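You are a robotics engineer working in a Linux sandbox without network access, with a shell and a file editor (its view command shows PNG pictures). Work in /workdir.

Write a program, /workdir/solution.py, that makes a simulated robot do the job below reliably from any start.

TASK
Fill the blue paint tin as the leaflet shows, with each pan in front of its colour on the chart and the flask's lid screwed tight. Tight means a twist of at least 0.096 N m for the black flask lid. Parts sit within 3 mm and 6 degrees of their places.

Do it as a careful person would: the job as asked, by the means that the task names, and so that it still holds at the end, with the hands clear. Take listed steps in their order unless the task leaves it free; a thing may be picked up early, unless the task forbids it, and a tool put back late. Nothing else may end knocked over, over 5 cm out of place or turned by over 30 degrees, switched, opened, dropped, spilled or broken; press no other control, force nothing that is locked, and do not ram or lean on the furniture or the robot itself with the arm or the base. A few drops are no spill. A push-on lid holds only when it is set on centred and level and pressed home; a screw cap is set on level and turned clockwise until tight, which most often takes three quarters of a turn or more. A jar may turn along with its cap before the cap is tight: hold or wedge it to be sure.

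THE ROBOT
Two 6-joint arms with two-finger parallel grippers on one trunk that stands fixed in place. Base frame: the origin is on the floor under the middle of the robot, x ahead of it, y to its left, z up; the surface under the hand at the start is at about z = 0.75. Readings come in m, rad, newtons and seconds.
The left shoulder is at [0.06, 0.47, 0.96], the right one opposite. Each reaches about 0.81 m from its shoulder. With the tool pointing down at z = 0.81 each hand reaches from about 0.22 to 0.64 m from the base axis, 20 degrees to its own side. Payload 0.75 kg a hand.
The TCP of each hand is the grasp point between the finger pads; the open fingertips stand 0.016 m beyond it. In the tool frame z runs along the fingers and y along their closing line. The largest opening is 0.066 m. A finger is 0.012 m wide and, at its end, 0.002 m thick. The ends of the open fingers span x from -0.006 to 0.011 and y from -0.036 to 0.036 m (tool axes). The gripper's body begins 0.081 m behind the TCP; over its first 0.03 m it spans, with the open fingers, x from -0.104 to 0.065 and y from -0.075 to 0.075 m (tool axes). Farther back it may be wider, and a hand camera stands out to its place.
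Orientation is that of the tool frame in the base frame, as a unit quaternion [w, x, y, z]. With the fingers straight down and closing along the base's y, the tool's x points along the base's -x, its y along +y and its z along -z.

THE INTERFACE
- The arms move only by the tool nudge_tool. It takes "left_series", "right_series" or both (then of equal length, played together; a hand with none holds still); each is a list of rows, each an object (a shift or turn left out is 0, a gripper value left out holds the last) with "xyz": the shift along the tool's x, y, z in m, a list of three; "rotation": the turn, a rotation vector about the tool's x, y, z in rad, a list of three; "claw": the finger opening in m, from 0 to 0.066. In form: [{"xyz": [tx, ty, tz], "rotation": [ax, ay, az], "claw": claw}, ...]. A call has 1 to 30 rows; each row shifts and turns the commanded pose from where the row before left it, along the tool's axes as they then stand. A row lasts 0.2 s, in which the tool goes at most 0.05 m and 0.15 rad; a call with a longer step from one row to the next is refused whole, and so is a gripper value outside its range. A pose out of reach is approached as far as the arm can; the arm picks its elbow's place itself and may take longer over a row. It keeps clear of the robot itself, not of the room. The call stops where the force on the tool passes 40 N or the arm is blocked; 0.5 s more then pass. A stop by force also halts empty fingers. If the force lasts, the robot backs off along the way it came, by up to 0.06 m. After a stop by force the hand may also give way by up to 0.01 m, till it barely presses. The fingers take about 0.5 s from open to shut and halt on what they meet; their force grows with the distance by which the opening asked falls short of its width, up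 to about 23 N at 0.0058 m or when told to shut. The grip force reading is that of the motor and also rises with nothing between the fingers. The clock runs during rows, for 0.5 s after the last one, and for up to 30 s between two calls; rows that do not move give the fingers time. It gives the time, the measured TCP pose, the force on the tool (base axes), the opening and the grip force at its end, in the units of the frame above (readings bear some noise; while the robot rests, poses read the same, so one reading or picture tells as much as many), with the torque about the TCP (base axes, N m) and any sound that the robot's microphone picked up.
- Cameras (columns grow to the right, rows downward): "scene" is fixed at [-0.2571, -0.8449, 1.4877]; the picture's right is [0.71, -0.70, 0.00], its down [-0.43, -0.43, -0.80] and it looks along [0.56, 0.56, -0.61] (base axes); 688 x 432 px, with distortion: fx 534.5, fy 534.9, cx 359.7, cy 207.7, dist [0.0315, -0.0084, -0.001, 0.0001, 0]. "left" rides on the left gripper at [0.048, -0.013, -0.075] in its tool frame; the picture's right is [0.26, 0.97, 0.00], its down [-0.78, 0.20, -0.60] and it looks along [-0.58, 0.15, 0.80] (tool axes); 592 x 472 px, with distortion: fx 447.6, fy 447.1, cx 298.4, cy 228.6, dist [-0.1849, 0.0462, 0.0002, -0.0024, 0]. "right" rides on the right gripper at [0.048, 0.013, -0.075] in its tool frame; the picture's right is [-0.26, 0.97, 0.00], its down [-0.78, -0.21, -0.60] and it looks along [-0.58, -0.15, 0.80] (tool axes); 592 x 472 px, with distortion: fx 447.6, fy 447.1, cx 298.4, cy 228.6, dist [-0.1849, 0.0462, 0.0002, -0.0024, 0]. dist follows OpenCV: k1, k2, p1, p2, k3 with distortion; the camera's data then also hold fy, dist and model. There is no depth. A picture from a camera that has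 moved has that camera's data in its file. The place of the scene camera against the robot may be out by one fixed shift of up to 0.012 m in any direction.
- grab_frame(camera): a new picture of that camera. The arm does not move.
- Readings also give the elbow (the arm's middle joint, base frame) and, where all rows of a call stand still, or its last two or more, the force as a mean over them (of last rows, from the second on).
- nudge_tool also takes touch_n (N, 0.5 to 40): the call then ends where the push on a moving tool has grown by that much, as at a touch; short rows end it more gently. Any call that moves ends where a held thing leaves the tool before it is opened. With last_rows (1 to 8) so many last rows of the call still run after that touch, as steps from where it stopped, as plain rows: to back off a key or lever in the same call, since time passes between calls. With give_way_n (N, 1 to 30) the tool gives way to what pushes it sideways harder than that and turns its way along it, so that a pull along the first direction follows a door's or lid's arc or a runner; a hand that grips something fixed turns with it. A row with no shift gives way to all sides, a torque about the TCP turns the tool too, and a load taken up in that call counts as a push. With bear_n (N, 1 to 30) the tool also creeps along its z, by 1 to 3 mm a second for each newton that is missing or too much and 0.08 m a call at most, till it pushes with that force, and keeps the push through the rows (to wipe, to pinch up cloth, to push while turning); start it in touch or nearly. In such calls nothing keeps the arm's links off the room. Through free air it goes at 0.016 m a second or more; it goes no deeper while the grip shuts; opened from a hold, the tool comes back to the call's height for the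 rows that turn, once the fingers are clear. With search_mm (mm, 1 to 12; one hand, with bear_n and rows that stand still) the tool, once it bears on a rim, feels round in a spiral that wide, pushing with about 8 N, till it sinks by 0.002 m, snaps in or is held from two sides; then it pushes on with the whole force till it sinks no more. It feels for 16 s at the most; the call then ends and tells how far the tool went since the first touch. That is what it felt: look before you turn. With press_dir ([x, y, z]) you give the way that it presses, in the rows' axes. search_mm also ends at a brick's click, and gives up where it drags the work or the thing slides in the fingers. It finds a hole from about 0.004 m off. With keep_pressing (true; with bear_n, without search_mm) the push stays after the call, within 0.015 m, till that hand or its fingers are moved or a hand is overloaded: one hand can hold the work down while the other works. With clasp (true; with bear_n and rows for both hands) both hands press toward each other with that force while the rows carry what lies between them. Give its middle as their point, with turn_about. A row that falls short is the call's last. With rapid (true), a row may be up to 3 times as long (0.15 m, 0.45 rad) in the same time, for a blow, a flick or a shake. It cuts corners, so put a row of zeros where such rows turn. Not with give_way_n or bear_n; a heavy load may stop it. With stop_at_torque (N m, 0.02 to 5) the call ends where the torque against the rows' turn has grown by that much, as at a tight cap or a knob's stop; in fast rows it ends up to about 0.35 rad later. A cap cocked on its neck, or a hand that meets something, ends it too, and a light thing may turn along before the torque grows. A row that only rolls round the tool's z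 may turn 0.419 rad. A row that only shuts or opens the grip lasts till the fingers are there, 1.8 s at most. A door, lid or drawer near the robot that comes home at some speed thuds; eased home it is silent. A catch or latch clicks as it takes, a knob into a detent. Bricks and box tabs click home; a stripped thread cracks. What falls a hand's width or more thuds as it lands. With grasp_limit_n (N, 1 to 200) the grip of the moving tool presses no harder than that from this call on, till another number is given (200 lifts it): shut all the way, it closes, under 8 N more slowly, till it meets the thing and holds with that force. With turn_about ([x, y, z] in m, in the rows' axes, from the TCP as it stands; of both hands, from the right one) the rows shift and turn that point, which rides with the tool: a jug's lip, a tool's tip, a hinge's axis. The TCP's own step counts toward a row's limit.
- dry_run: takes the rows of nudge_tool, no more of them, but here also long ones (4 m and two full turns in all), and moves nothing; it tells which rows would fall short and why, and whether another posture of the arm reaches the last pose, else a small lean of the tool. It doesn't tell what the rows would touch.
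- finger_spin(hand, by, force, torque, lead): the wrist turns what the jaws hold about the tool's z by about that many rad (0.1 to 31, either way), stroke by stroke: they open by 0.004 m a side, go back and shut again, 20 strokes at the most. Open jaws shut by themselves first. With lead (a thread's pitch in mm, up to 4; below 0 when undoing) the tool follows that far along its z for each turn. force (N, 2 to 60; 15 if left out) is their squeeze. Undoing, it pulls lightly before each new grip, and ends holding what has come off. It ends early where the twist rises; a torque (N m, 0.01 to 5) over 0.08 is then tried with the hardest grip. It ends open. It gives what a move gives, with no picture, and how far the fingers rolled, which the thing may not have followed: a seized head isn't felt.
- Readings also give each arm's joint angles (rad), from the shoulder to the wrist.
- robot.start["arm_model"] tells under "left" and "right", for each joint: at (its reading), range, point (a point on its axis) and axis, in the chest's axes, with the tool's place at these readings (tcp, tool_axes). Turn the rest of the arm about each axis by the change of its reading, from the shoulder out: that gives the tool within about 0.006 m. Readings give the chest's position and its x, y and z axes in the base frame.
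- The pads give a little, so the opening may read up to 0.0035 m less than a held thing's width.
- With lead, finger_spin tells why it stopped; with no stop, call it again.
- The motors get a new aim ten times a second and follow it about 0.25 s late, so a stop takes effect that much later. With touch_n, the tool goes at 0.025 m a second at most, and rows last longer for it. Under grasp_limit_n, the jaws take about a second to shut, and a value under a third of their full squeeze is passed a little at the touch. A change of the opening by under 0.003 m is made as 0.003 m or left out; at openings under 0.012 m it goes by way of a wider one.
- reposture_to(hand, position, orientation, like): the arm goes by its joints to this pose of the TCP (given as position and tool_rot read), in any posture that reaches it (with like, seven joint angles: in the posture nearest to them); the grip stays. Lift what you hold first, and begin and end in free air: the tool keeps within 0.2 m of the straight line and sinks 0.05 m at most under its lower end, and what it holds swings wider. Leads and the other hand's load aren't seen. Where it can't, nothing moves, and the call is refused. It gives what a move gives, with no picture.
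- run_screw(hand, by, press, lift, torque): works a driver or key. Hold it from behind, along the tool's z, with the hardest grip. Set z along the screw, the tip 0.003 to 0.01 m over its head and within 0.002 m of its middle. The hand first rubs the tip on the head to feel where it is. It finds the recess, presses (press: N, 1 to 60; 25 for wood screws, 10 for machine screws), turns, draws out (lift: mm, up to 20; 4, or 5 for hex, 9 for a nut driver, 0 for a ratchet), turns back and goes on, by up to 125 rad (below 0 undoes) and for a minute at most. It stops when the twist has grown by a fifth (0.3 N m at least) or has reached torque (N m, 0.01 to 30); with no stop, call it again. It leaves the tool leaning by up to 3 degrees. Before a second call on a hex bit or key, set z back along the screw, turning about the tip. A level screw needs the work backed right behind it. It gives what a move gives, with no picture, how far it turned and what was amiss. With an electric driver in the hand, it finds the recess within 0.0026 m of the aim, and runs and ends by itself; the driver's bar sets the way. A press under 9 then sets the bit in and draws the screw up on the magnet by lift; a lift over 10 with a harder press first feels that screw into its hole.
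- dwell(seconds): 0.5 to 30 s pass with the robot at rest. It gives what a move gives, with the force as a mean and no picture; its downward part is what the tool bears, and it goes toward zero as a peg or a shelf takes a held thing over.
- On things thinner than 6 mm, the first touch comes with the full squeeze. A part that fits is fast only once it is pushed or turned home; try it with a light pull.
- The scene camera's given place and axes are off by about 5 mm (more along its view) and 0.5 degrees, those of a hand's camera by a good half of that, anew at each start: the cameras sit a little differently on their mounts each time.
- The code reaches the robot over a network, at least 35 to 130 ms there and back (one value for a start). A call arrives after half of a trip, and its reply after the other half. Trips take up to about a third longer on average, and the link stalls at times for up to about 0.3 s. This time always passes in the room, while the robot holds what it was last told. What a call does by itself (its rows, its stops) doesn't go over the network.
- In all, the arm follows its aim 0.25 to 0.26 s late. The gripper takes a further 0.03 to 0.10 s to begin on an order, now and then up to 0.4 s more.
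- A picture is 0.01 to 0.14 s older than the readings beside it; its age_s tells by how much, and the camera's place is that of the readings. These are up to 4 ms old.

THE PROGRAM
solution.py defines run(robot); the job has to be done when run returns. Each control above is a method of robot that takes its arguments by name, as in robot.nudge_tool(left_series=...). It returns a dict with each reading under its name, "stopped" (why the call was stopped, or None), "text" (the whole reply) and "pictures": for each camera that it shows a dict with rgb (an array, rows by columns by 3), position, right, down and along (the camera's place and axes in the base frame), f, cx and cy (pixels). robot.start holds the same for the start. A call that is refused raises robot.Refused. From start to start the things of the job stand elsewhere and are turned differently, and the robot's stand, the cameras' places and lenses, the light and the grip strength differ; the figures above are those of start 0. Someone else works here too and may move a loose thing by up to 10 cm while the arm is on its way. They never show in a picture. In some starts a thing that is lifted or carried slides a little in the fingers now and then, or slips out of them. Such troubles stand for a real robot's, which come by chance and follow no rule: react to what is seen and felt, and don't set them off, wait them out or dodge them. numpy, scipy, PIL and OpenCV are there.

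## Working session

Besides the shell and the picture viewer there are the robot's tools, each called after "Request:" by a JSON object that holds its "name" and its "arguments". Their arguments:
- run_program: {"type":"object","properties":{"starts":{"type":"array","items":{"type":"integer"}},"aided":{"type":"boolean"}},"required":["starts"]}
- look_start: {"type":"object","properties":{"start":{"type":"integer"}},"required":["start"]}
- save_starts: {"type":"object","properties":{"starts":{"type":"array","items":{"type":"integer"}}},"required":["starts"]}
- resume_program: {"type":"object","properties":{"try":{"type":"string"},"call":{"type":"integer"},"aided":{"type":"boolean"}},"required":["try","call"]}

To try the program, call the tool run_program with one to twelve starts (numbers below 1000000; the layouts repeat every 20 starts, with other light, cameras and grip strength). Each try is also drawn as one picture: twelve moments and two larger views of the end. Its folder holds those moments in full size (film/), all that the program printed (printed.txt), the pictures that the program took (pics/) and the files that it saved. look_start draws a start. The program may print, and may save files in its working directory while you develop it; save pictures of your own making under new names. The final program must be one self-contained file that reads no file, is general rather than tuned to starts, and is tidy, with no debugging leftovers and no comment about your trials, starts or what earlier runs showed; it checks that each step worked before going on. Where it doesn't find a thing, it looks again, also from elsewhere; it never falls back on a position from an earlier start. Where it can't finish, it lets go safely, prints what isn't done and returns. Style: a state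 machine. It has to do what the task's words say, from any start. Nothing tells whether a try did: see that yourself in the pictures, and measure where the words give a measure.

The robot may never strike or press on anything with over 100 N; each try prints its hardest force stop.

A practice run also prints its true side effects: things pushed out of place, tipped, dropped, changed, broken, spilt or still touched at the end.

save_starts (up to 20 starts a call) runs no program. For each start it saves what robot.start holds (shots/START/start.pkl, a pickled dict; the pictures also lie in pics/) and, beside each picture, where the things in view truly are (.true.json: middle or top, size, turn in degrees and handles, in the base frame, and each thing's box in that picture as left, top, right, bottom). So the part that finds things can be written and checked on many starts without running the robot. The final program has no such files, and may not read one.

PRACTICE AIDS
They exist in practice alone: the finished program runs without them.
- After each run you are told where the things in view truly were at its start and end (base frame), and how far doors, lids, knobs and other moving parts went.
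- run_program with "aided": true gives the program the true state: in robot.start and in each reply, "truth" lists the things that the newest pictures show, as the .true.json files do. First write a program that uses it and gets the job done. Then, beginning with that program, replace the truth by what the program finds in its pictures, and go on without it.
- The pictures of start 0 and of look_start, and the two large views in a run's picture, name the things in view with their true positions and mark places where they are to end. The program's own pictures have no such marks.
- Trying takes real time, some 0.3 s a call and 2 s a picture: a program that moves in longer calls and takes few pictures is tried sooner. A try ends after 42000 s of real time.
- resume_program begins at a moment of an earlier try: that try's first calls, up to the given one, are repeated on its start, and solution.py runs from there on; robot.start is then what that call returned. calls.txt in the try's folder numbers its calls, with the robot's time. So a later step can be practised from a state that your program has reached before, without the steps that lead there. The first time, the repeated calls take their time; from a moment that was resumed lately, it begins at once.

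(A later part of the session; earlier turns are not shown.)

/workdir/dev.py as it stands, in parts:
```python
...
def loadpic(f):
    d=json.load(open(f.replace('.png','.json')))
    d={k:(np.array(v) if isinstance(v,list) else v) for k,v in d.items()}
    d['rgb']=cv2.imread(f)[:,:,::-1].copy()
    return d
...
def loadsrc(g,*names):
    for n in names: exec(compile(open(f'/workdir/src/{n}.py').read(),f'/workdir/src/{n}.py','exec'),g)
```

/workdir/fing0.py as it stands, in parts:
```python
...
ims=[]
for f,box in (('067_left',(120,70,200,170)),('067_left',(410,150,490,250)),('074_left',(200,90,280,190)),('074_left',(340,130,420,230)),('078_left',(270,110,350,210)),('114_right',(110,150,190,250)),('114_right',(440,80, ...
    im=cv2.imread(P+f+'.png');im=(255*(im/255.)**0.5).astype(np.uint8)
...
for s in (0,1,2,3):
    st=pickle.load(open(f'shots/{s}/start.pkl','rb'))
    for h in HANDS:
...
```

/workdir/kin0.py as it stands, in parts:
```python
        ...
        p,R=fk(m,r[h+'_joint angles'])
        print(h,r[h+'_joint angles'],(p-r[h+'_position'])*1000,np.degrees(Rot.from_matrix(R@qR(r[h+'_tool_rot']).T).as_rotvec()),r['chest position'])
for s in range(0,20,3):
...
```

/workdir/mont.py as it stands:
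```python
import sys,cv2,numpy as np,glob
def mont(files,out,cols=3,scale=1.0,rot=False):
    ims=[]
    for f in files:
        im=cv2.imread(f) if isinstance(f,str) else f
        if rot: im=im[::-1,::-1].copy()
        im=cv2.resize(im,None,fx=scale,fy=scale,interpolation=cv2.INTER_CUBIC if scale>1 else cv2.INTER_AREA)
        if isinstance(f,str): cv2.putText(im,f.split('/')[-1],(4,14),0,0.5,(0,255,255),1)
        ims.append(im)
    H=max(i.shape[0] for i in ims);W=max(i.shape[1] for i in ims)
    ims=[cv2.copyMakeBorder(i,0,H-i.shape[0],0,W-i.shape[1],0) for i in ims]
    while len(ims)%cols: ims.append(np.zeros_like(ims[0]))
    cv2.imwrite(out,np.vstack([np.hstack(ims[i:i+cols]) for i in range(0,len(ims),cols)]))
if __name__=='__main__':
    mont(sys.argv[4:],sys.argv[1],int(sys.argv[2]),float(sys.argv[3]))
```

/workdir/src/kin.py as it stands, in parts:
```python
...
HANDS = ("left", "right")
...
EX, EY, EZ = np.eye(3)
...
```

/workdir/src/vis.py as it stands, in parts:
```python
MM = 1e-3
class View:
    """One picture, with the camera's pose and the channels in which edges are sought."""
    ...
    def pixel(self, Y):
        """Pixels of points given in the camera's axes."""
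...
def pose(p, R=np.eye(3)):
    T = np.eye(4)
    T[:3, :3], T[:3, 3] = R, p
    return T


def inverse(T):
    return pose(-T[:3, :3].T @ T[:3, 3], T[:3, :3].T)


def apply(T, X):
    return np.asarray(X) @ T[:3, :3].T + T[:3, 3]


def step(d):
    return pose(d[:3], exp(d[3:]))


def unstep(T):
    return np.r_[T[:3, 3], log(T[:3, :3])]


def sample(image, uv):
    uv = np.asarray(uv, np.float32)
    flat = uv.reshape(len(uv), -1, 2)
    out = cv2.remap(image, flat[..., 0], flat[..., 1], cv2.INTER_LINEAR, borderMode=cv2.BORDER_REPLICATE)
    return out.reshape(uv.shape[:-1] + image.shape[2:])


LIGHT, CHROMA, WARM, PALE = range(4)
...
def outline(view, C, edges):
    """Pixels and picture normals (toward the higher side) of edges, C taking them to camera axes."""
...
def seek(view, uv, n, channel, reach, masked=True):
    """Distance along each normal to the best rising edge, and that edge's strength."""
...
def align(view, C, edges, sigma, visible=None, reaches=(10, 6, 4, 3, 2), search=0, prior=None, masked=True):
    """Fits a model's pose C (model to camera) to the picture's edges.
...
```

View /workdir/v/a.png

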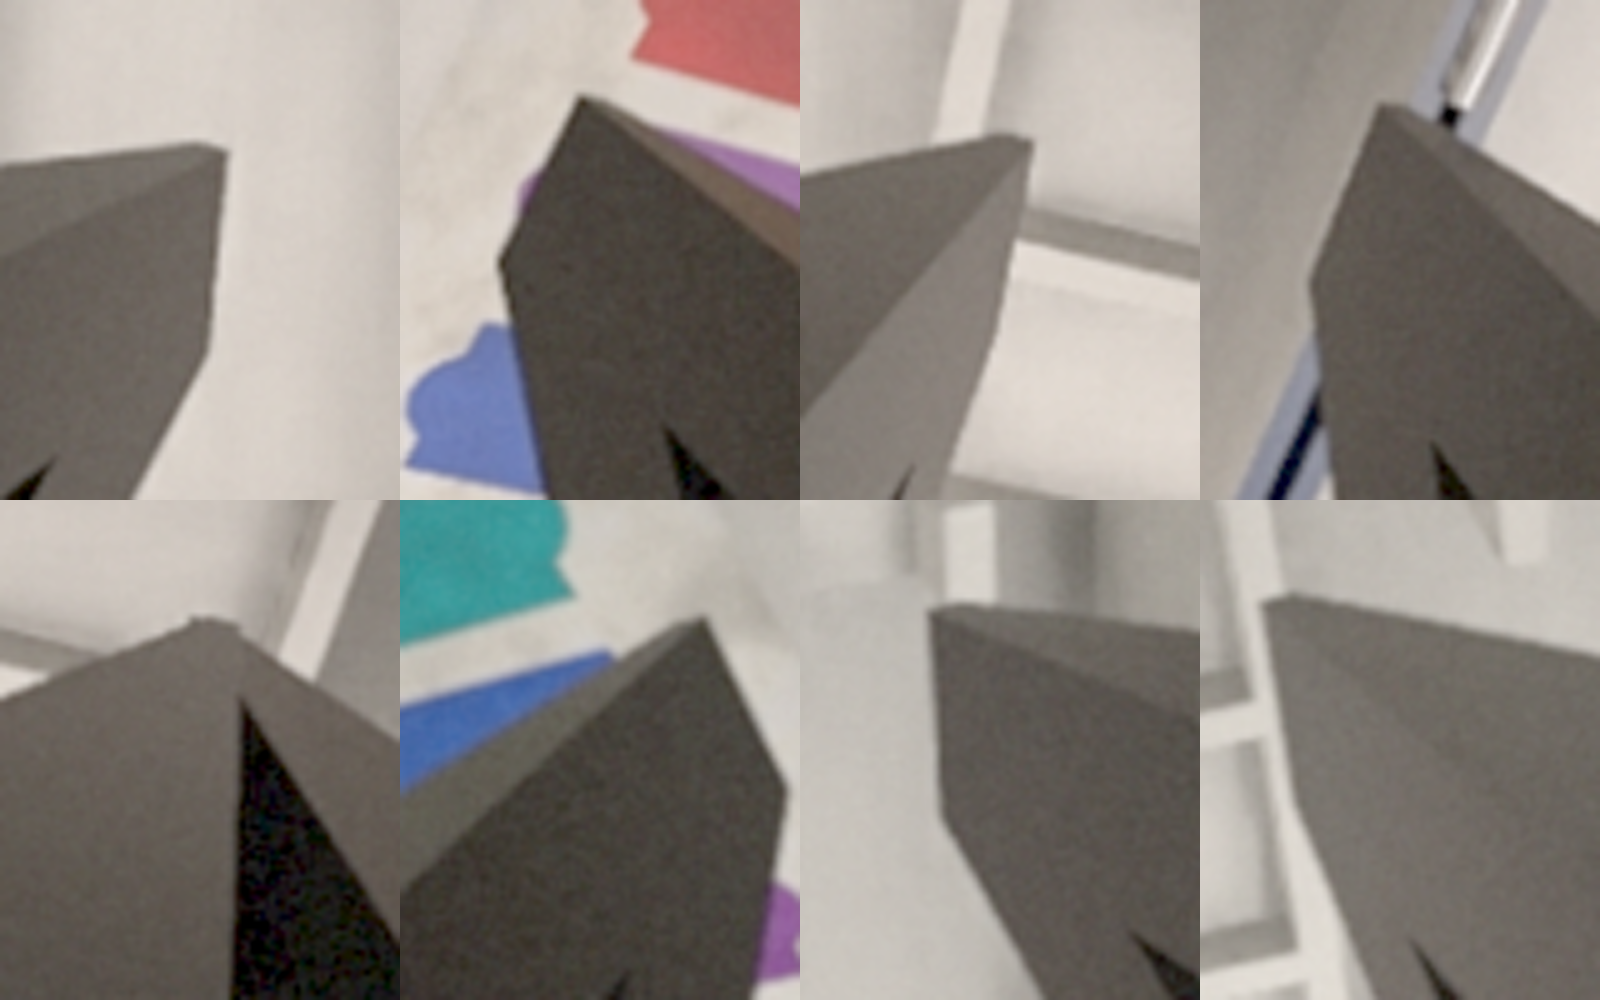

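```bash
cd /workdir; cat > fing1.py <<'E'
from dev import *
loadsrc(globals(),'kin','vis','model')
from mont import mont
MOUNT={'left':step(np.array([0.0484,-0.0139,-0.0743,-0.5436,-0.4189,1.2635])),'right':step(np.array([0.0489,0.0129,-0.0752,-0.4487,-0.5826,1.7603]))}
v=View(loadpic('runs/009_start2/pics/067_left.png'))
def ray(v,uv,M):
    K=np.array([[v.focal[0],0,v.centre[0]],[0,v.focal[1],v.centre[1]],[0,0,1]])
    f=cv2.undistortPoints(np.array(uv,float).reshape(1,1,2),K,v.dist).ravel()
    return M[:3,3],M[:3,:3]@np.r_[f,1]
for uv,y in (((165.2,100),-33),((161.5,140.3),-33),((146,169.5),-33),((446.2,168.8),33),((429.6,202),33),((438,249.5),33),((120,130),-33),((489.5,204),33)):
    o,d=ray(v,uv,MOUNT['left']);print(uv,(o+d*(y*MM-o[1])/d[1])*1000)
for uv,y in (((170.6,173.2),-33),((186.8,208),-33),((466,101.6),33),((467.6,142.5),33)):
    o,d=ray(v,uv,MOUNT['right']);print(uv,(o+d*(y*MM-o[1])/d[1])*1000)
E
python3 fing1.py
```

```text
(165.2, 100) [  8.7356 -33.      17.0038]
(161.5, 140.3) [ -1.5326 -33.      17.7972]
(146, 169.5) [ -2.2051 -33.       5.3024]
(446.2, 168.8) [ 8.6298 33.     17.4366]
(429.6, 202) [-1.1615 33.     17.4053]
(438, 249.5) [-4.6628 33.      2.882 ]
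(120, 130) [ 15.5814 -33.     -13.3298]
(489.5, 204) [13.9506 33.     -5.4503]
(170.6, 173.2) [  3.2933 -33.      23.7032]
(186.8, 208) [ -7.6069 -33.      23.33  ]
(466, 101.6) [17.6256 33.     -6.7311]
(467.6, 142.5) [ 9.6431 33.     -6.0385]
```

```bash
cd /workdir; cat > fing2.py <<'E'
from dev import *
loadsrc(globals(),'kin','vis','model')
from mont import mont
MOUNT={'left':step(np.array([0.0484,-0.0139,-0.0743,-0.5436,-0.4189,1.2635])),'right':step(np.array([0.0489,0.0129,-0.0752,-0.4487,-0.5826,1.7603]))}
par=dict(x1=8.0,x2=-2.0,zt=16.0,y0=0.0,th=1.3,fx=0.2,fy=0.3,rx=0.12,ry=0.0)
def model(q,gap,hand):
    rows=[]
    for s in(-1,1):
        y=s*(gap/2+q['y0'])
        A=np.array([q['x1'],y,q['zt']]);B=np.array([q['x2'],y,q['zt']]);A2=A+[0,s*q['th'],0]
        def ed(a,b,high,n):
            t=(b-a)/np.linalg.norm(b-a)
            return np.array([np.r_[(a+(b-a)*u)*MM,t,high,LIGHT] for u in np.linspace(.1,.9,n)])
        rows+=[ed(A2,A2+25*np.array([q['fx'],s*q['fy'],-1]),np.array([1,s,0.]),14),ed(A,B,np.array([0,-s,0.]),8),ed(B,B+30*np.array([-q['rx'],s*q['ry'],-1]),np.array([0,-s,0.]),14)]
        rows+=[ed(A+[0,s*.3,0],A2-[0,s*.3,0],EX,2)]
    return np.vstack(rows)
items=[]
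P='runs/009_start2/pics/'
for f,g in (('067_left',65.9),('069_left',49.9),('072_left',40.1),('114_right',65.9),('116_right',49.9),('118_right',40.1)):
    items.append((View(loadpic(P+f+'.png')),f[4:],g,(2,f[4:])))
for s in range(20):
    if s==2: continue
    for h in HANDS: items.append((View(loadpic(f'shots/{s}/pics/000_{h}.png')),h,65.9,(s,h)))
groups=sorted(set(i[3] for i in items));Cs={}
for v,h,g,k in items:
    if k in Cs: continue
    C,cov,sh,n=align(v,inverse(MOUNT[h]),model(par,g,h),[.003]*3+[.005]*3,search=30,reaches=(12,10,8,6,4,3),masked=False);Cs[k]=C
keys=list(par);x=np.array([par[k] for k in keys]);x0=x.copy()
for reach in (8,8,6,6,5,4,3,3,2,2):
    q=dict(zip(keys,x));A=[];b=[];N=len(x)+6*len(groups);shares=[]
    for v,h,g,k in items:
        C=Cs[k];e=model(q,g,h);i=groups.index(k)
        uv,n=outline(v,C,e);off,st=seek(v,uv,n,e[:,9],reach,False)
        al=lambda T,X:np.sum(v.pixel(apply(T,X))*n,1);now=al(C,e[:,:3]);J=np.zeros((len(e),N))
        for j,d in enumerate(np.eye(len(x))): J[:,j]=(al(C,model(dict(zip(keys,x+d*.001)),g,h)[:,:3])-now)/.001
        for j,d in enumerate(np.eye(6)): J[:,len(x)+6*i+j]=(al(C@step(d*1e-5),e[:,:3])-now)/1e-5
        w=np.sqrt(np.clip((st-.012)/.06,0,1)/(1+(off/(reach*.4))**2)**2)/0.5
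        A.append(J*w[:,None]);b.append(off*w);shares.append(np.mean((abs(off)<1)&(st>.03)))
    A=np.vstack(A);b=np.concatenate(b);H=A.T@A;g_=A.T@b
    pw=np.array([1e-2]*len(x));pw[keys.index('ry')]=1e8
    H[:len(x),:len(x)]+=np.diag(pw);g_[:len(x)]+=pw*(x0-x)
    for i,k in enumerate(groups):
        sl=slice(len(x)+6*i,len(x)+6*i+6);W=np.diag(1/np.array([.0025]*3+[.004]*3)**2)
        H[sl,sl]+=W;g_[sl]-=W@unstep(MOUNT[k[1]]@Cs[k])
    d=np.linalg.solve(H,g_);x+=d[:len(x)]
    for i,k in enumerate(groups): Cs[k]=Cs[k]@step(d[len(x)+6*i:][:6])
    print(reach,np.sqrt(np.mean(b**2))*.5,x)
print(dict(zip(keys,x.round(3))),np.sqrt(np.diag(np.linalg.inv(H)))[:len(x)].round(3));print(np.round(shares,2))
for k in groups: print(k,unstep(MOUNT[k[1]]@Cs[k])*1000)
from ba1 import draw
def dr(v,C,e):
    im=np.clip((v.rgb[:,:,::-1].clip(0))**.6*200,0,255).astype(np.uint8)
    for u in v.pixel(apply(C,e[:,:3])): cv2.circle(im,tuple(np.round(u*16).astype(int)),16,(0,0,255),-1,cv2.LINE_AA,4)
    return im[:330]
mont([dr(v,Cs[k],model(dict(zip(keys,x)),g,h)) for v,h,g,k in items[:3]+items[4:13]],'v/a.png',3)
E
python3 fing2.py
```

```text
8 0.9314628661352873 [ 9.1469 -0.8944 15.2733 -0.229   1.1933  0.2331  0.3163  0.1306  0.0001]
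8 0.6991677973725683 [ 8.7884 -1.3193 15.9683  0.0684  1.3224  0.2559  0.2538  0.1501  0.0002]
6 0.48441966920811724 [ 8.605  -1.5309 16.376   0.2318  1.342   0.2624  0.2328  0.1586  0.0002]
6 0.4480359384370334 [ 8.4951 -1.6467 16.6262  0.3339  1.3381  0.263   0.231   0.1625  0.0002]
5 0.37537663576818403 [ 8.4455 -1.686  16.7368  0.3803  1.3506  0.2619  0.2335  0.1645  0.0002]
4 0.3119526400999299 [ 8.4009 -1.7352 16.8389  0.4253  1.3619  0.2617  0.2331  0.1653  0.0002]
3 0.264049159943765 [ 8.2913 -1.8677 17.0868  0.5331  1.3525  0.2628  0.2302  0.1666  0.0002]
3 0.2713696474193051 [ 8.2411 -1.9236 17.1913  0.5827  1.3556  0.2625  0.2311  0.1676  0.0002]
2 0.21270359278108164 [ 8.2878 -1.8547 17.08    0.5577  1.3467  0.2614  0.235   0.1703  0.0001]
2 0.21739566174792657 [ 8.3202 -1.7931 17.0034  0.5394  1.3491  0.2591  0.2426  0.1739  0.0001]
{'x1': np.float64(8.32), 'x2': np.float64(-1.793), 'zt': np.float64(17.003), 'y0': np.float64(0.539), 'th': np.float64(1.349), 'fx': np.float64(0.259), 'fy': np.float64(0.243), 'rx': np.float64(0.174), 'ry': np.float64(0.0)} [0.401 0.405 0.427 0.058 0.047 0.002 0.007 0.002 0.   ]
[0.89 0.79 0.74 0.82 0.87 0.7  0.97 0.97 0.53 0.3  0.97 0.99 0.29 0.67 0.62 0.45 0.95 0.96 0.74 0.99 1.   0.5  0.16 0.95 0.64 0.92 0.76 0.95 0.95 0.68 1.   0.76 0.97 0.97 0.92 0.97 0.96 0.99 0.95
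 0.61 0.96 0.89 0.97 0.95]
(0, 'left') [  0.0365  -3.0566  -0.8189 -14.5948  -3.3611  -2.5529]
(0, 'right') [-1.234   1.1091 -2.6947 15.9021 -5.2505  4.5008]
(1, 'left') [-0.1196 -4.3579  0.8704  2.2536 -0.7339 -9.4304]
(1, 'right') [ 0.38    4.7217  0.3552  4.815  -0.7136 -1.0014]
(2, 'left') [ -0.2907  -0.2512   2.3369 -11.7279  -7.792   -4.4394]
(2, 'right') [-0.0122  5.313  -3.0629  4.2275 -7.3276 -5.9449]
(3, 'left') [ -0.4113  -3.5966   0.9634 -14.3215   0.0636  -1.9942]
(3, 'right') [-0.4617  2.6552  2.8323 11.8985  1.5117  6.6526]
(4, 'left') [-0.8384  6.1866 -3.3011 -2.9027  5.9609  1.3343]
(4, 'right') [2.7145 1.0579 0.4883 2.747  4.0408 7.6248]
(5, 'left') [ 3.1292 -0.9505 -5.0775 -6.5359  5.0053  7.6176]
(5, 'right') [-2.4508  0.3841  1.6053  3.1067 -4.7026  0.3524]
(6, 'left') [  0.4817  -2.8828   0.7865 -13.0286  -0.5445  -5.652 ]
(6, 'right') [ 0.4421  0.5868  0.0881 15.7777  0.5688  4.9683]
(7, 'left') [  1.0823  -3.9204   1.9003 -10.9835   1.8628   7.8852]
(7, 'right') [ 0.2161  0.8319 -0.6256 14.9973 -1.2628  3.836 ]
(8, 'left') [  4.0593  -2.5593  -3.0941 -16.9939   3.0901  -2.8228]
(8, 'right') [-5.192  -5.9075  2.7092 -1.5867  1.6647  2.9761]
(9, 'left') [-1.7493 -2.47   -2.0601  0.1097 -0.5453 -0.2514]
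(9, 'right') [-0.0797 -1.1282 -3.3623 18.006  -3.2946  1.8944]
(10, 'left') [  0.013   -5.4734  -0.9984   5.9831   5.624  -17.636 ]
(10, 'right') [ 1.2455 -1.2868  3.8181 12.9149  4.4785  4.2787]
(11, 'left') [  2.308   -3.2738  -2.8307   1.8883   4.4816 -17.0644]
(11, 'right') [ 1.4817  0.1895 -0.0485 16.4662  2.6883  3.503 ]
(12, 'left') [ -1.3893  -0.5675  -0.2983 -16.0198  -1.2968  -4.4064]
(12, 'right') [ 0.6554  0.4385 -6.0851 -4.1372  2.2938 21.8315]
(13, 'left') [  3.3979  -3.6434  -0.1359 -12.6465   4.4965  -3.7724]
(13, 'right') [-2.5485  1.9771  0.5852 11.3275 -5.4952 -7.499 ]
(14, 'left') [ -1.7273  -3.218    2.7503 -11.6074  -3.5937  -4.5257]
(14, 'right') [-2.9098  1.5751  2.2771 14.8781 -0.9973  3.3514]
(15, 'left') [ -3.0497  -1.1402   3.8062 -10.8958  -1.7982  -6.2628]
(15, 'right') [-0.007   1.5428 -1.9184 15.0844 -1.3559  5.6336]
(16, 'left') [  0.7243   0.7824  -0.6799 -16.1448   2.2574  -5.248 ]
(16, 'right') [ 2.7688  1.477  -1.305  12.5554  1.2681  5.4974]
(17, 'left') [  2.1438  -0.4308  -2.0151 -18.1342   2.1874  -1.8334]
(17, 'right') [-2.0627 -0.9248  4.4791 -1.4481 -6.7677 13.6097]
(18, 'left') [ -4.5285  -1.6864   2.7712 -15.3785  -3.1139  -1.5503]
(18, 'right') [ 1.3057 -2.0466  0.3086 15.7925  2.7631 -0.9821]
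(19, 'left') [  1.133   -1.0245   0.3905 -16.0082   2.0988  -1.2113]
(19, 'right') [ 1.3834  1.3253  4.3397 11.5448  5.7267  2.8662]
```

View /workdir/v/a.png

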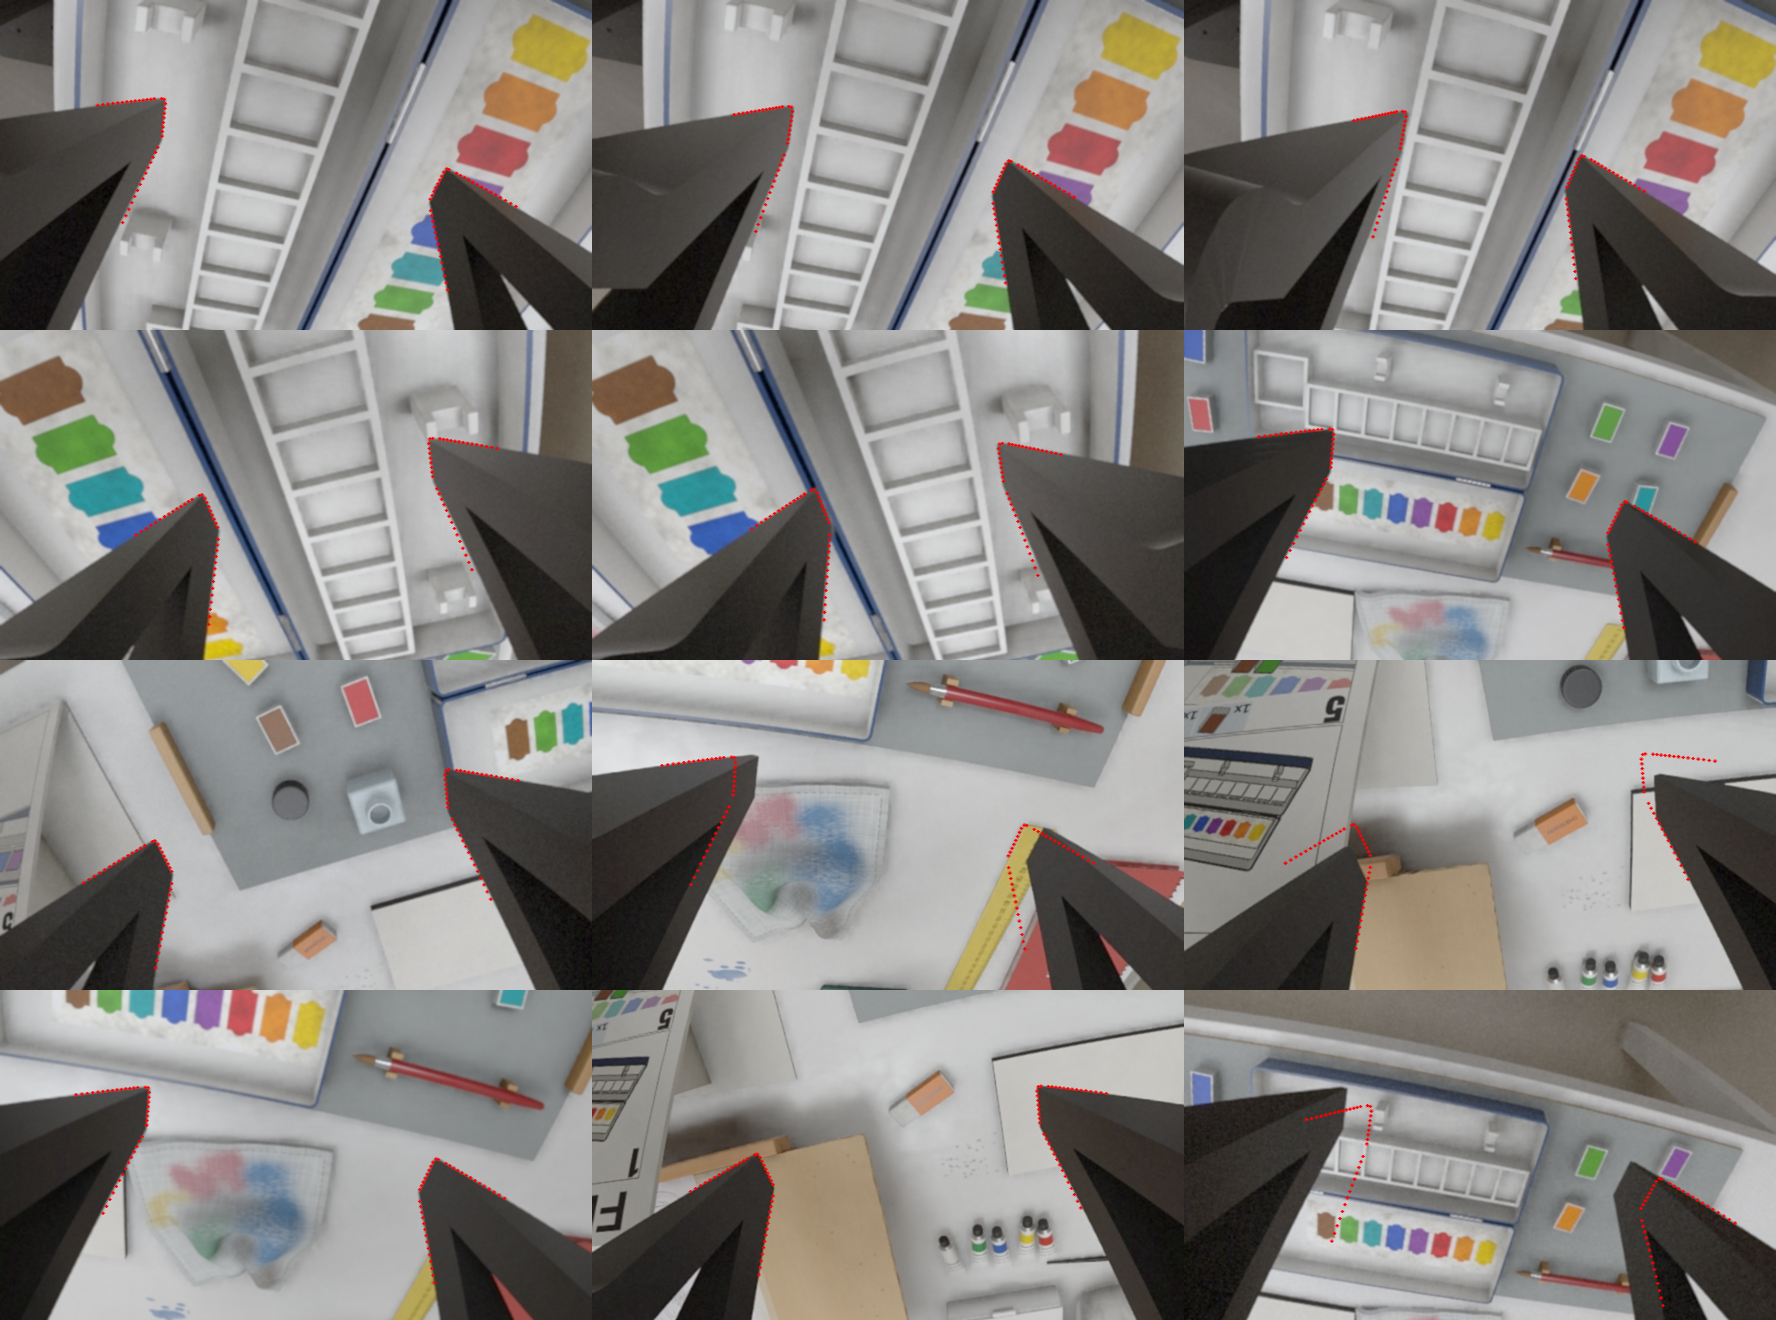

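```bash
cd /workdir; python3 - <<'E'
s=open('fing2.py').read()
s=s.replace("par=dict(x1=8.0,x2=-2.0,zt=16.0,y0=0.0,th=1.3,fx=0.2,fy=0.3,rx=0.12,ry=0.0)","par=dict(x1=8.3,x2=-1.8,zt=17.0,y0=0.3,th=1.3,fx=0.26,fy=0.24,rx=0.14,ry=0.02)")
s=s.replace("pw[keys.index('ry')]=1e8","pass")
s=s.replace("""    C,cov,sh,n=align(v,inverse(MOUNT[h]),model(par,g,h),[.003]*3+[.005]*3,search=30,reaches=(12,10,8,6,4,3),masked=False);Cs[k]=C
""","""    e=model(par,g,h);C0=inverse(MOUNT[h]);soft=cv2.GaussianBlur(np.minimum(v.rgb.max(2),.45),(0,0),1.5)
    a=np.arange(-8,8.1,1)*MM;D=np.stack(np.meshgrid(a,a,a),-1).reshape(-1,3)
    _,n=outline(v,C0,e);uv=v.pixel(apply(C0,e[None,:,:3]+D[:,None]))
    sc=np.tanh((sample(soft,uv+4*n)-sample(soft,uv-4*n))/.15).sum(1)
    C,cov,sh,n=align(v,C0@pose(D[sc.argmax()]),e,[.003]*3+[.005]*3,reaches=(6,4,3),masked=False);Cs[k]=C
""")
s=s.replace("(8,8,6,6,5,4,3,3,2,2)","(6,6,5,4,3,3,2,2,2)")
open('fing2.py','w').write(s)
E
python3 fing2.py
```

```text
6 0.5863944014031726 [ 9.3638 -0.5652 15.0647 -0.1803  1.5813  0.2216  0.3656  0.2886  0.0713]
6 0.38290129333019784 [ 9.3359 -0.5916 15.122  -0.1565  1.6082  0.2084  0.4101  0.3349  0.0878]
5 0.1750584764963642 [ 9.3255 -0.6091 15.1411 -0.1463  1.6185  0.2072  0.4139  0.3373  0.0886]
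4 0.14821859299372486 [ 9.3195 -0.6187 15.1512 -0.1405  1.6197  0.207   0.4146  0.3375  0.0887]
3 0.13059859887157374 [ 9.3121 -0.6275 15.1654 -0.1348  1.6199  0.2069  0.4148  0.3373  0.0886]
3 0.13023070143597168 [ 9.3105 -0.6294 15.1677 -0.1338  1.6201  0.2069  0.4149  0.3374  0.0886]
2 0.114675173931425 [ 9.3024 -0.6384 15.1843 -0.1278  1.6194  0.2069  0.4149  0.337   0.0884]
2 0.11449157806499444 [ 9.3004 -0.6405 15.188  -0.1264  1.62    0.2069  0.4151  0.337   0.0884]
2 0.11441633432576495 [ 9.2997 -0.641  15.1893 -0.1259  1.62    0.2069  0.415   0.337   0.0884]
{'x1': np.float64(9.3), 'x2': np.float64(-0.641), 'zt': np.float64(15.189), 'y0': np.float64(-0.126), 'th': np.float64(1.62), 'fx': np.float64(0.207), 'fy': np.float64(0.415), 'rx': np.float64(0.337), 'ry': np.float64(0.088)} [0.398 0.4   0.41  0.039 0.038 0.002 0.008 0.004 0.002]
[0.96 1.   0.95 0.93 1.   0.97 1.   1.   0.99 0.93 0.99 1.   1.   0.99 0.95 0.99 0.97 1.   1.   0.99 1.   0.97 0.99 1.   0.97 1.   1.   1.   0.97 0.97 1.   1.   0.99 0.99 0.99 0.97 1.   0.97 0.99
 1.   1.   0.96 1.   1.  ]
(0, 'left') [-0.1521 -2.8062 -0.9465  0.9039 -4.4373  2.2122]
(0, 'right') [-1.4506  0.8971 -2.7806  1.4567 -2.5167  0.1343]
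(1, 'left') [0.843  0.349  0.7261 4.2118 2.4665 2.4723]
(1, 'right') [-1.1856  4.7039 -7.4618 -3.7416 -1.535   0.6013]
(2, 'left') [-0.4757 -0.0805  2.138   2.5385 -4.8671 -0.2545]
(2, 'right') [-0.1975  5.3972 -3.3331  0.3994 -2.9455 -5.0142]
(3, 'left') [-0.602  -3.4402  0.8473 -2.702  -0.1499  1.253 ]
(3, 'right') [-0.6565  2.4639  2.719  -0.7551  2.0853  2.8033]
(4, 'left') [-0.2467 -0.6779  0.9094 -7.0771  2.6645  8.5496]
(4, 'right') [ 3.6106  0.426  -2.9723  1.8697  7.2527  2.7069]
(5, 'left') [ 0.2838  1.7276 -0.0565  1.7966  4.9843 -3.4412]
(5, 'right') [-0.7806 -4.0686  0.8422  1.1271  1.5625 -0.0998]
(6, 'left') [ 0.3213 -2.6603  0.6526  1.4871 -1.5896 -1.4072]
(6, 'right') [ 0.2748  0.3568 -0.0688  0.3507  0.0775  0.2902]
(7, 'left') [ 1.8735 -5.0672 -1.3201  1.1097 -0.2047  2.2931]
(7, 'right') [ 0.0466  0.5761 -0.774  -1.3196 -0.9234 -1.4645]
(8, 'left') [ 3.9237 -2.2837 -3.2091 -0.2643 -1.6595  2.521 ]
(8, 'right') [-2.9446  2.3941  2.8161  1.6453 -3.0403 -2.4649]
(9, 'left') [ 4.071  -2.564  -1.9679  4.6842  1.3846 -3.1174]
(9, 'right') [-0.2775 -1.2828 -3.4891  4.3819 -1.345  -1.3613]
(10, 'left') [-2.6875 -2.4093  6.6237  2.0613  0.4035 -0.2321]
(10, 'right') [ 1.1241 -1.4028  3.575   0.1072  1.8209  1.5643]
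(11, 'left') [-0.0584 -0.1034  4.3051  0.257   1.4144  1.195 ]
(11, 'right') [ 1.3068  0.0103 -0.162   2.9026  1.7695 -0.1286]
(12, 'left') [-1.5856 -0.331  -0.4721  0.7881  1.4748  0.7108]
(12, 'right') [-1.7667 -2.6904  0.6752 -1.6309 -0.8571  3.0181]
(13, 'left') [ 3.2407 -3.3813 -0.2396  2.7737  0.8651  1.1067]
(13, 'right') [-1.5042  3.4446 -3.3545 -2.1287 -2.7234  1.9293]
(14, 'left') [-1.9121 -2.9789  2.6173  3.5058 -2.6316  0.4148]
(14, 'right') [-3.1412  1.4078  2.1649  2.5848  3.3348 -0.1554]
(15, 'left') [-3.2339 -0.9958  3.6068  1.9495  0.2495 -3.2331]
(15, 'right') [-0.2185  1.324  -2.0121  0.5997  1.2776  1.1841]
(16, 'left') [ 0.5882  1.0548 -0.9003  2.8191  2.1467  0.5466]
(16, 'right') [ 2.6324  1.1739 -1.4509 -5.4215 -2.2024 -0.0936]
(17, 'left') [ 1.9966 -0.2628 -2.1842 -4.6099 -0.3652  1.5794]
(17, 'right') [ 0.4184 -2.1328 -3.2084  1.0487 -2.4647  1.5027]
(18, 'left') [-4.7547 -1.5067  2.6147 -1.608   2.1909  2.4409]
(18, 'right') [ 1.1817 -2.178   0.0608  1.5505 -2.1783 -3.8683]
(19, 'left') [ 0.9869 -0.8123  0.2126 -0.5824 -1.1681  2.9555]
(19, 'right') [ 1.244   1.1741  4.1438 -0.6591  2.5433 -0.3974]
```

```bash
cd /workdir; cat > look1.py <<'E'
from dev import *
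from mont import mont
P='runs/009_start2/pics/';Q='runs/004_start2/pics/'
mont([P+'096_right.png',P+'100_right.png',P+'105_right.png',P+'109_right.png',P+'083_left.png',P+'085_left.png',Q+'036_right.png',Q+'038_right.png',Q+'040_right.png'],'v/a.png',3)
E
python3 look1.py
```

```text
(no output)
```

View /workdir/v/a.png

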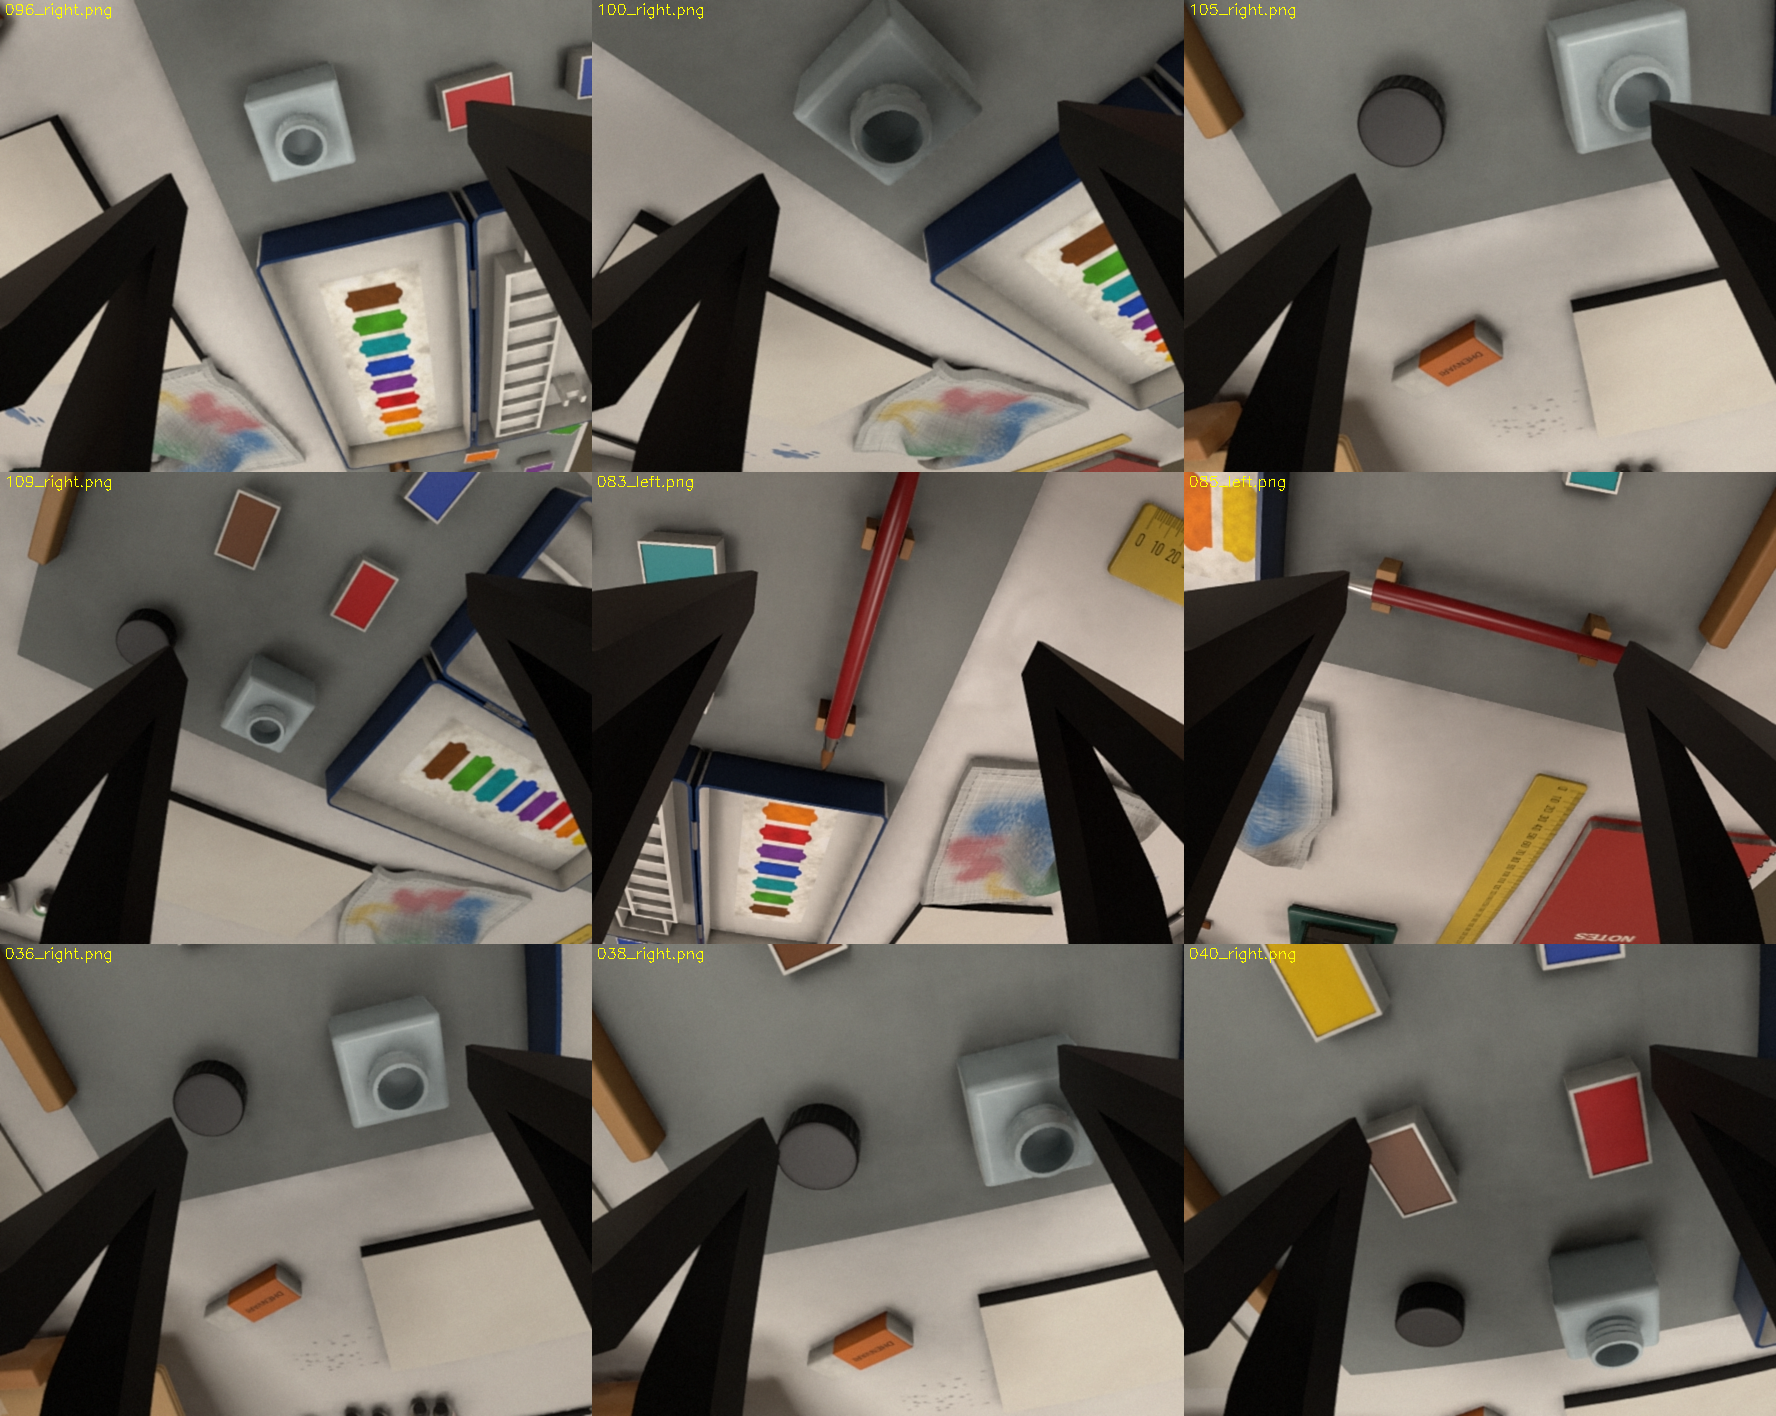

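```bash
cd /workdir; cat > lay.py <<'E'
from dev import *
ims=[]
for s in range(20):
    T={}
    for f in glob.glob(f'shots/{s}/pics/*.true.json'):
        for t in json.load(open(f))['things']: T[t['name']]=t
    im=np.full((420,330,3),255,np.uint8)
    P=lambda x,y:(int((x+0.05)*330),int(210-y*330))
    for h in (0.47,-0.47):
        cv2.circle(im,P(0.06,h),int(.585*330),(200,200,255),1);cv2.circle(im,P(0.06,h),5,(0,0,0),-1)
    for n,t in T.items():
        if 'size' in t:
            c=t['centre'];sz=t['size'];top=t['foot_top_z'][1]
            if t.get('tilt',0)>45: sz=[0.009,0.15];t['yaw']=0
            b=cv2.boxPoints(((c[0],c[1]),(sz[0],sz[1]),t['yaw']))
            cv2.polylines(im,[np.array([P(*p) for p in b])],True,(0,0,220) if top>0.83 else (120,120,120),1)
            if top>0.83: cv2.putText(im,n[:12]+f' {top:.2f}',P(c[0]-.08,c[1]),0,0.33,(0,0,160))
    cv2.putText(im,str(s),(4,14),0,0.5,(0,0,0));ims.append(im)
    st=pickle.load(open(f'shots/{s}/start.pkl','rb'));print(s,st['left_position'],st['right_position'],st['chest position'],T['blue paint tin']['centre'] if 'blue paint tin' in T else None)
from mont import mont
mont(ims,'v/a.png',5)
E
python3 lay.py
```

```text
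0 [0.2842, 0.0543, 1.0397] [0.365, -0.2012, 1.0049] [-0.0001, -0.0001, 0.9598] [0.352, 0.0, 0.769]
1 [0.3498, 0.0416, 0.9922] [0.3558, -0.3436, 1.0213] [0.0001, -0.0001, 0.9601] [0.252, -0.05, 0.769]
2 [0.3198, 0.1504, 1.0025] [0.3115, -0.1683, 1.0859] [0.0001, 0.0001, 0.96] [0.402, 0.05, 0.769]
3 [0.3411, 0.0929, 0.9975] [0.3716, -0.26, 1.0658] [0.0, -0.0, 0.9601] [0.252, 0.0, 0.769]
4 [0.3246, 0.1408, 1.0281] [0.3332, -0.1163, 1.0176] [0.0001, -0.0002, 0.9599] [0.452, 0.1, 0.769]
5 [0.2615, 0.125, 1.0955] [0.3887, -0.1497, 0.9669] [0.0001, -0.0001, 0.96] [0.452, 0.1, 0.769]
6 [0.379, 0.2922, 1.0557] [0.3454, -0.0623, 0.9656] [-0.0, 0.0, 0.96] [0.252, 0.15, 0.769]
7 [0.3455, 0.2361, 1.0761] [0.2705, -0.1014, 1.0596] [-0.0001, 0.0001, 0.96] [0.352, 0.1, 0.769]
8 [0.3208, 0.1497, 1.0448] [0.3678, -0.1963, 0.9926] [0.0, -0.0, 0.9601] [0.252, 0.05, 0.769]
9 [0.3692, 0.1942, 1.0329] [0.3892, -0.1478, 0.9668] [0.0003, -0.0, 0.96] [0.302, 0.1, 0.769]
10 [0.2756, 0.0897, 1.0841] [0.3705, -0.1913, 1.0] [-0.0001, 0.0001, 0.9599] [0.352, 0.0, 0.769]
11 [0.4338, 0.3364, 1.0155] [0.2833, -0.0522, 1.0507] [-0.0, 0.0002, 0.9599] [0.252, 0.15, 0.769]
12 [0.3405, 0.0918, 0.9668] [0.3067, -0.1759, 1.0749] [-0.0001, 0.0, 0.96] [0.352, 0.0, 0.769]
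13 [0.325, 0.1395, 1.0162] [0.3124, -0.1657, 1.0644] [-0.0, 0.0, 0.96] [0.302, 0.05, 0.769]
14 [0.3578, 0.2166, 1.0554] [0.3425, -0.0797, 0.9947] [-0.0, 0.0, 0.9599] [0.252, 0.1, 0.769]
15 [0.347, 0.2337, 1.0511] [0.3414, -0.0842, 1.0173] [-0.0001, 0.0001, 0.96] [0.252, 0.1, 0.769]
16 [0.351, 0.0331, 0.9648] [0.3548, -0.4013, 1.069] [0.0, 0.0001, 0.96] [0.252, -0.05, 0.769]
17 [0.3333, 0.1177, 1.0235] [0.3408, -0.2416, 1.0171] [-0.0001, 0.0, 0.96] [0.352, 0.0, 0.769]
18 [0.4454, 0.2645, 0.9906] [0.2859, -0.0345, 1.047] [-0.0001, -0.0001, 0.9602] [0.352, 0.15, 0.769]
19 [0.3505, 0.0321, 0.9654] [0.3607, -0.3183, 1.0401] [0.0, -0.0, 0.96] [0.252, -0.05, 0.769]
```

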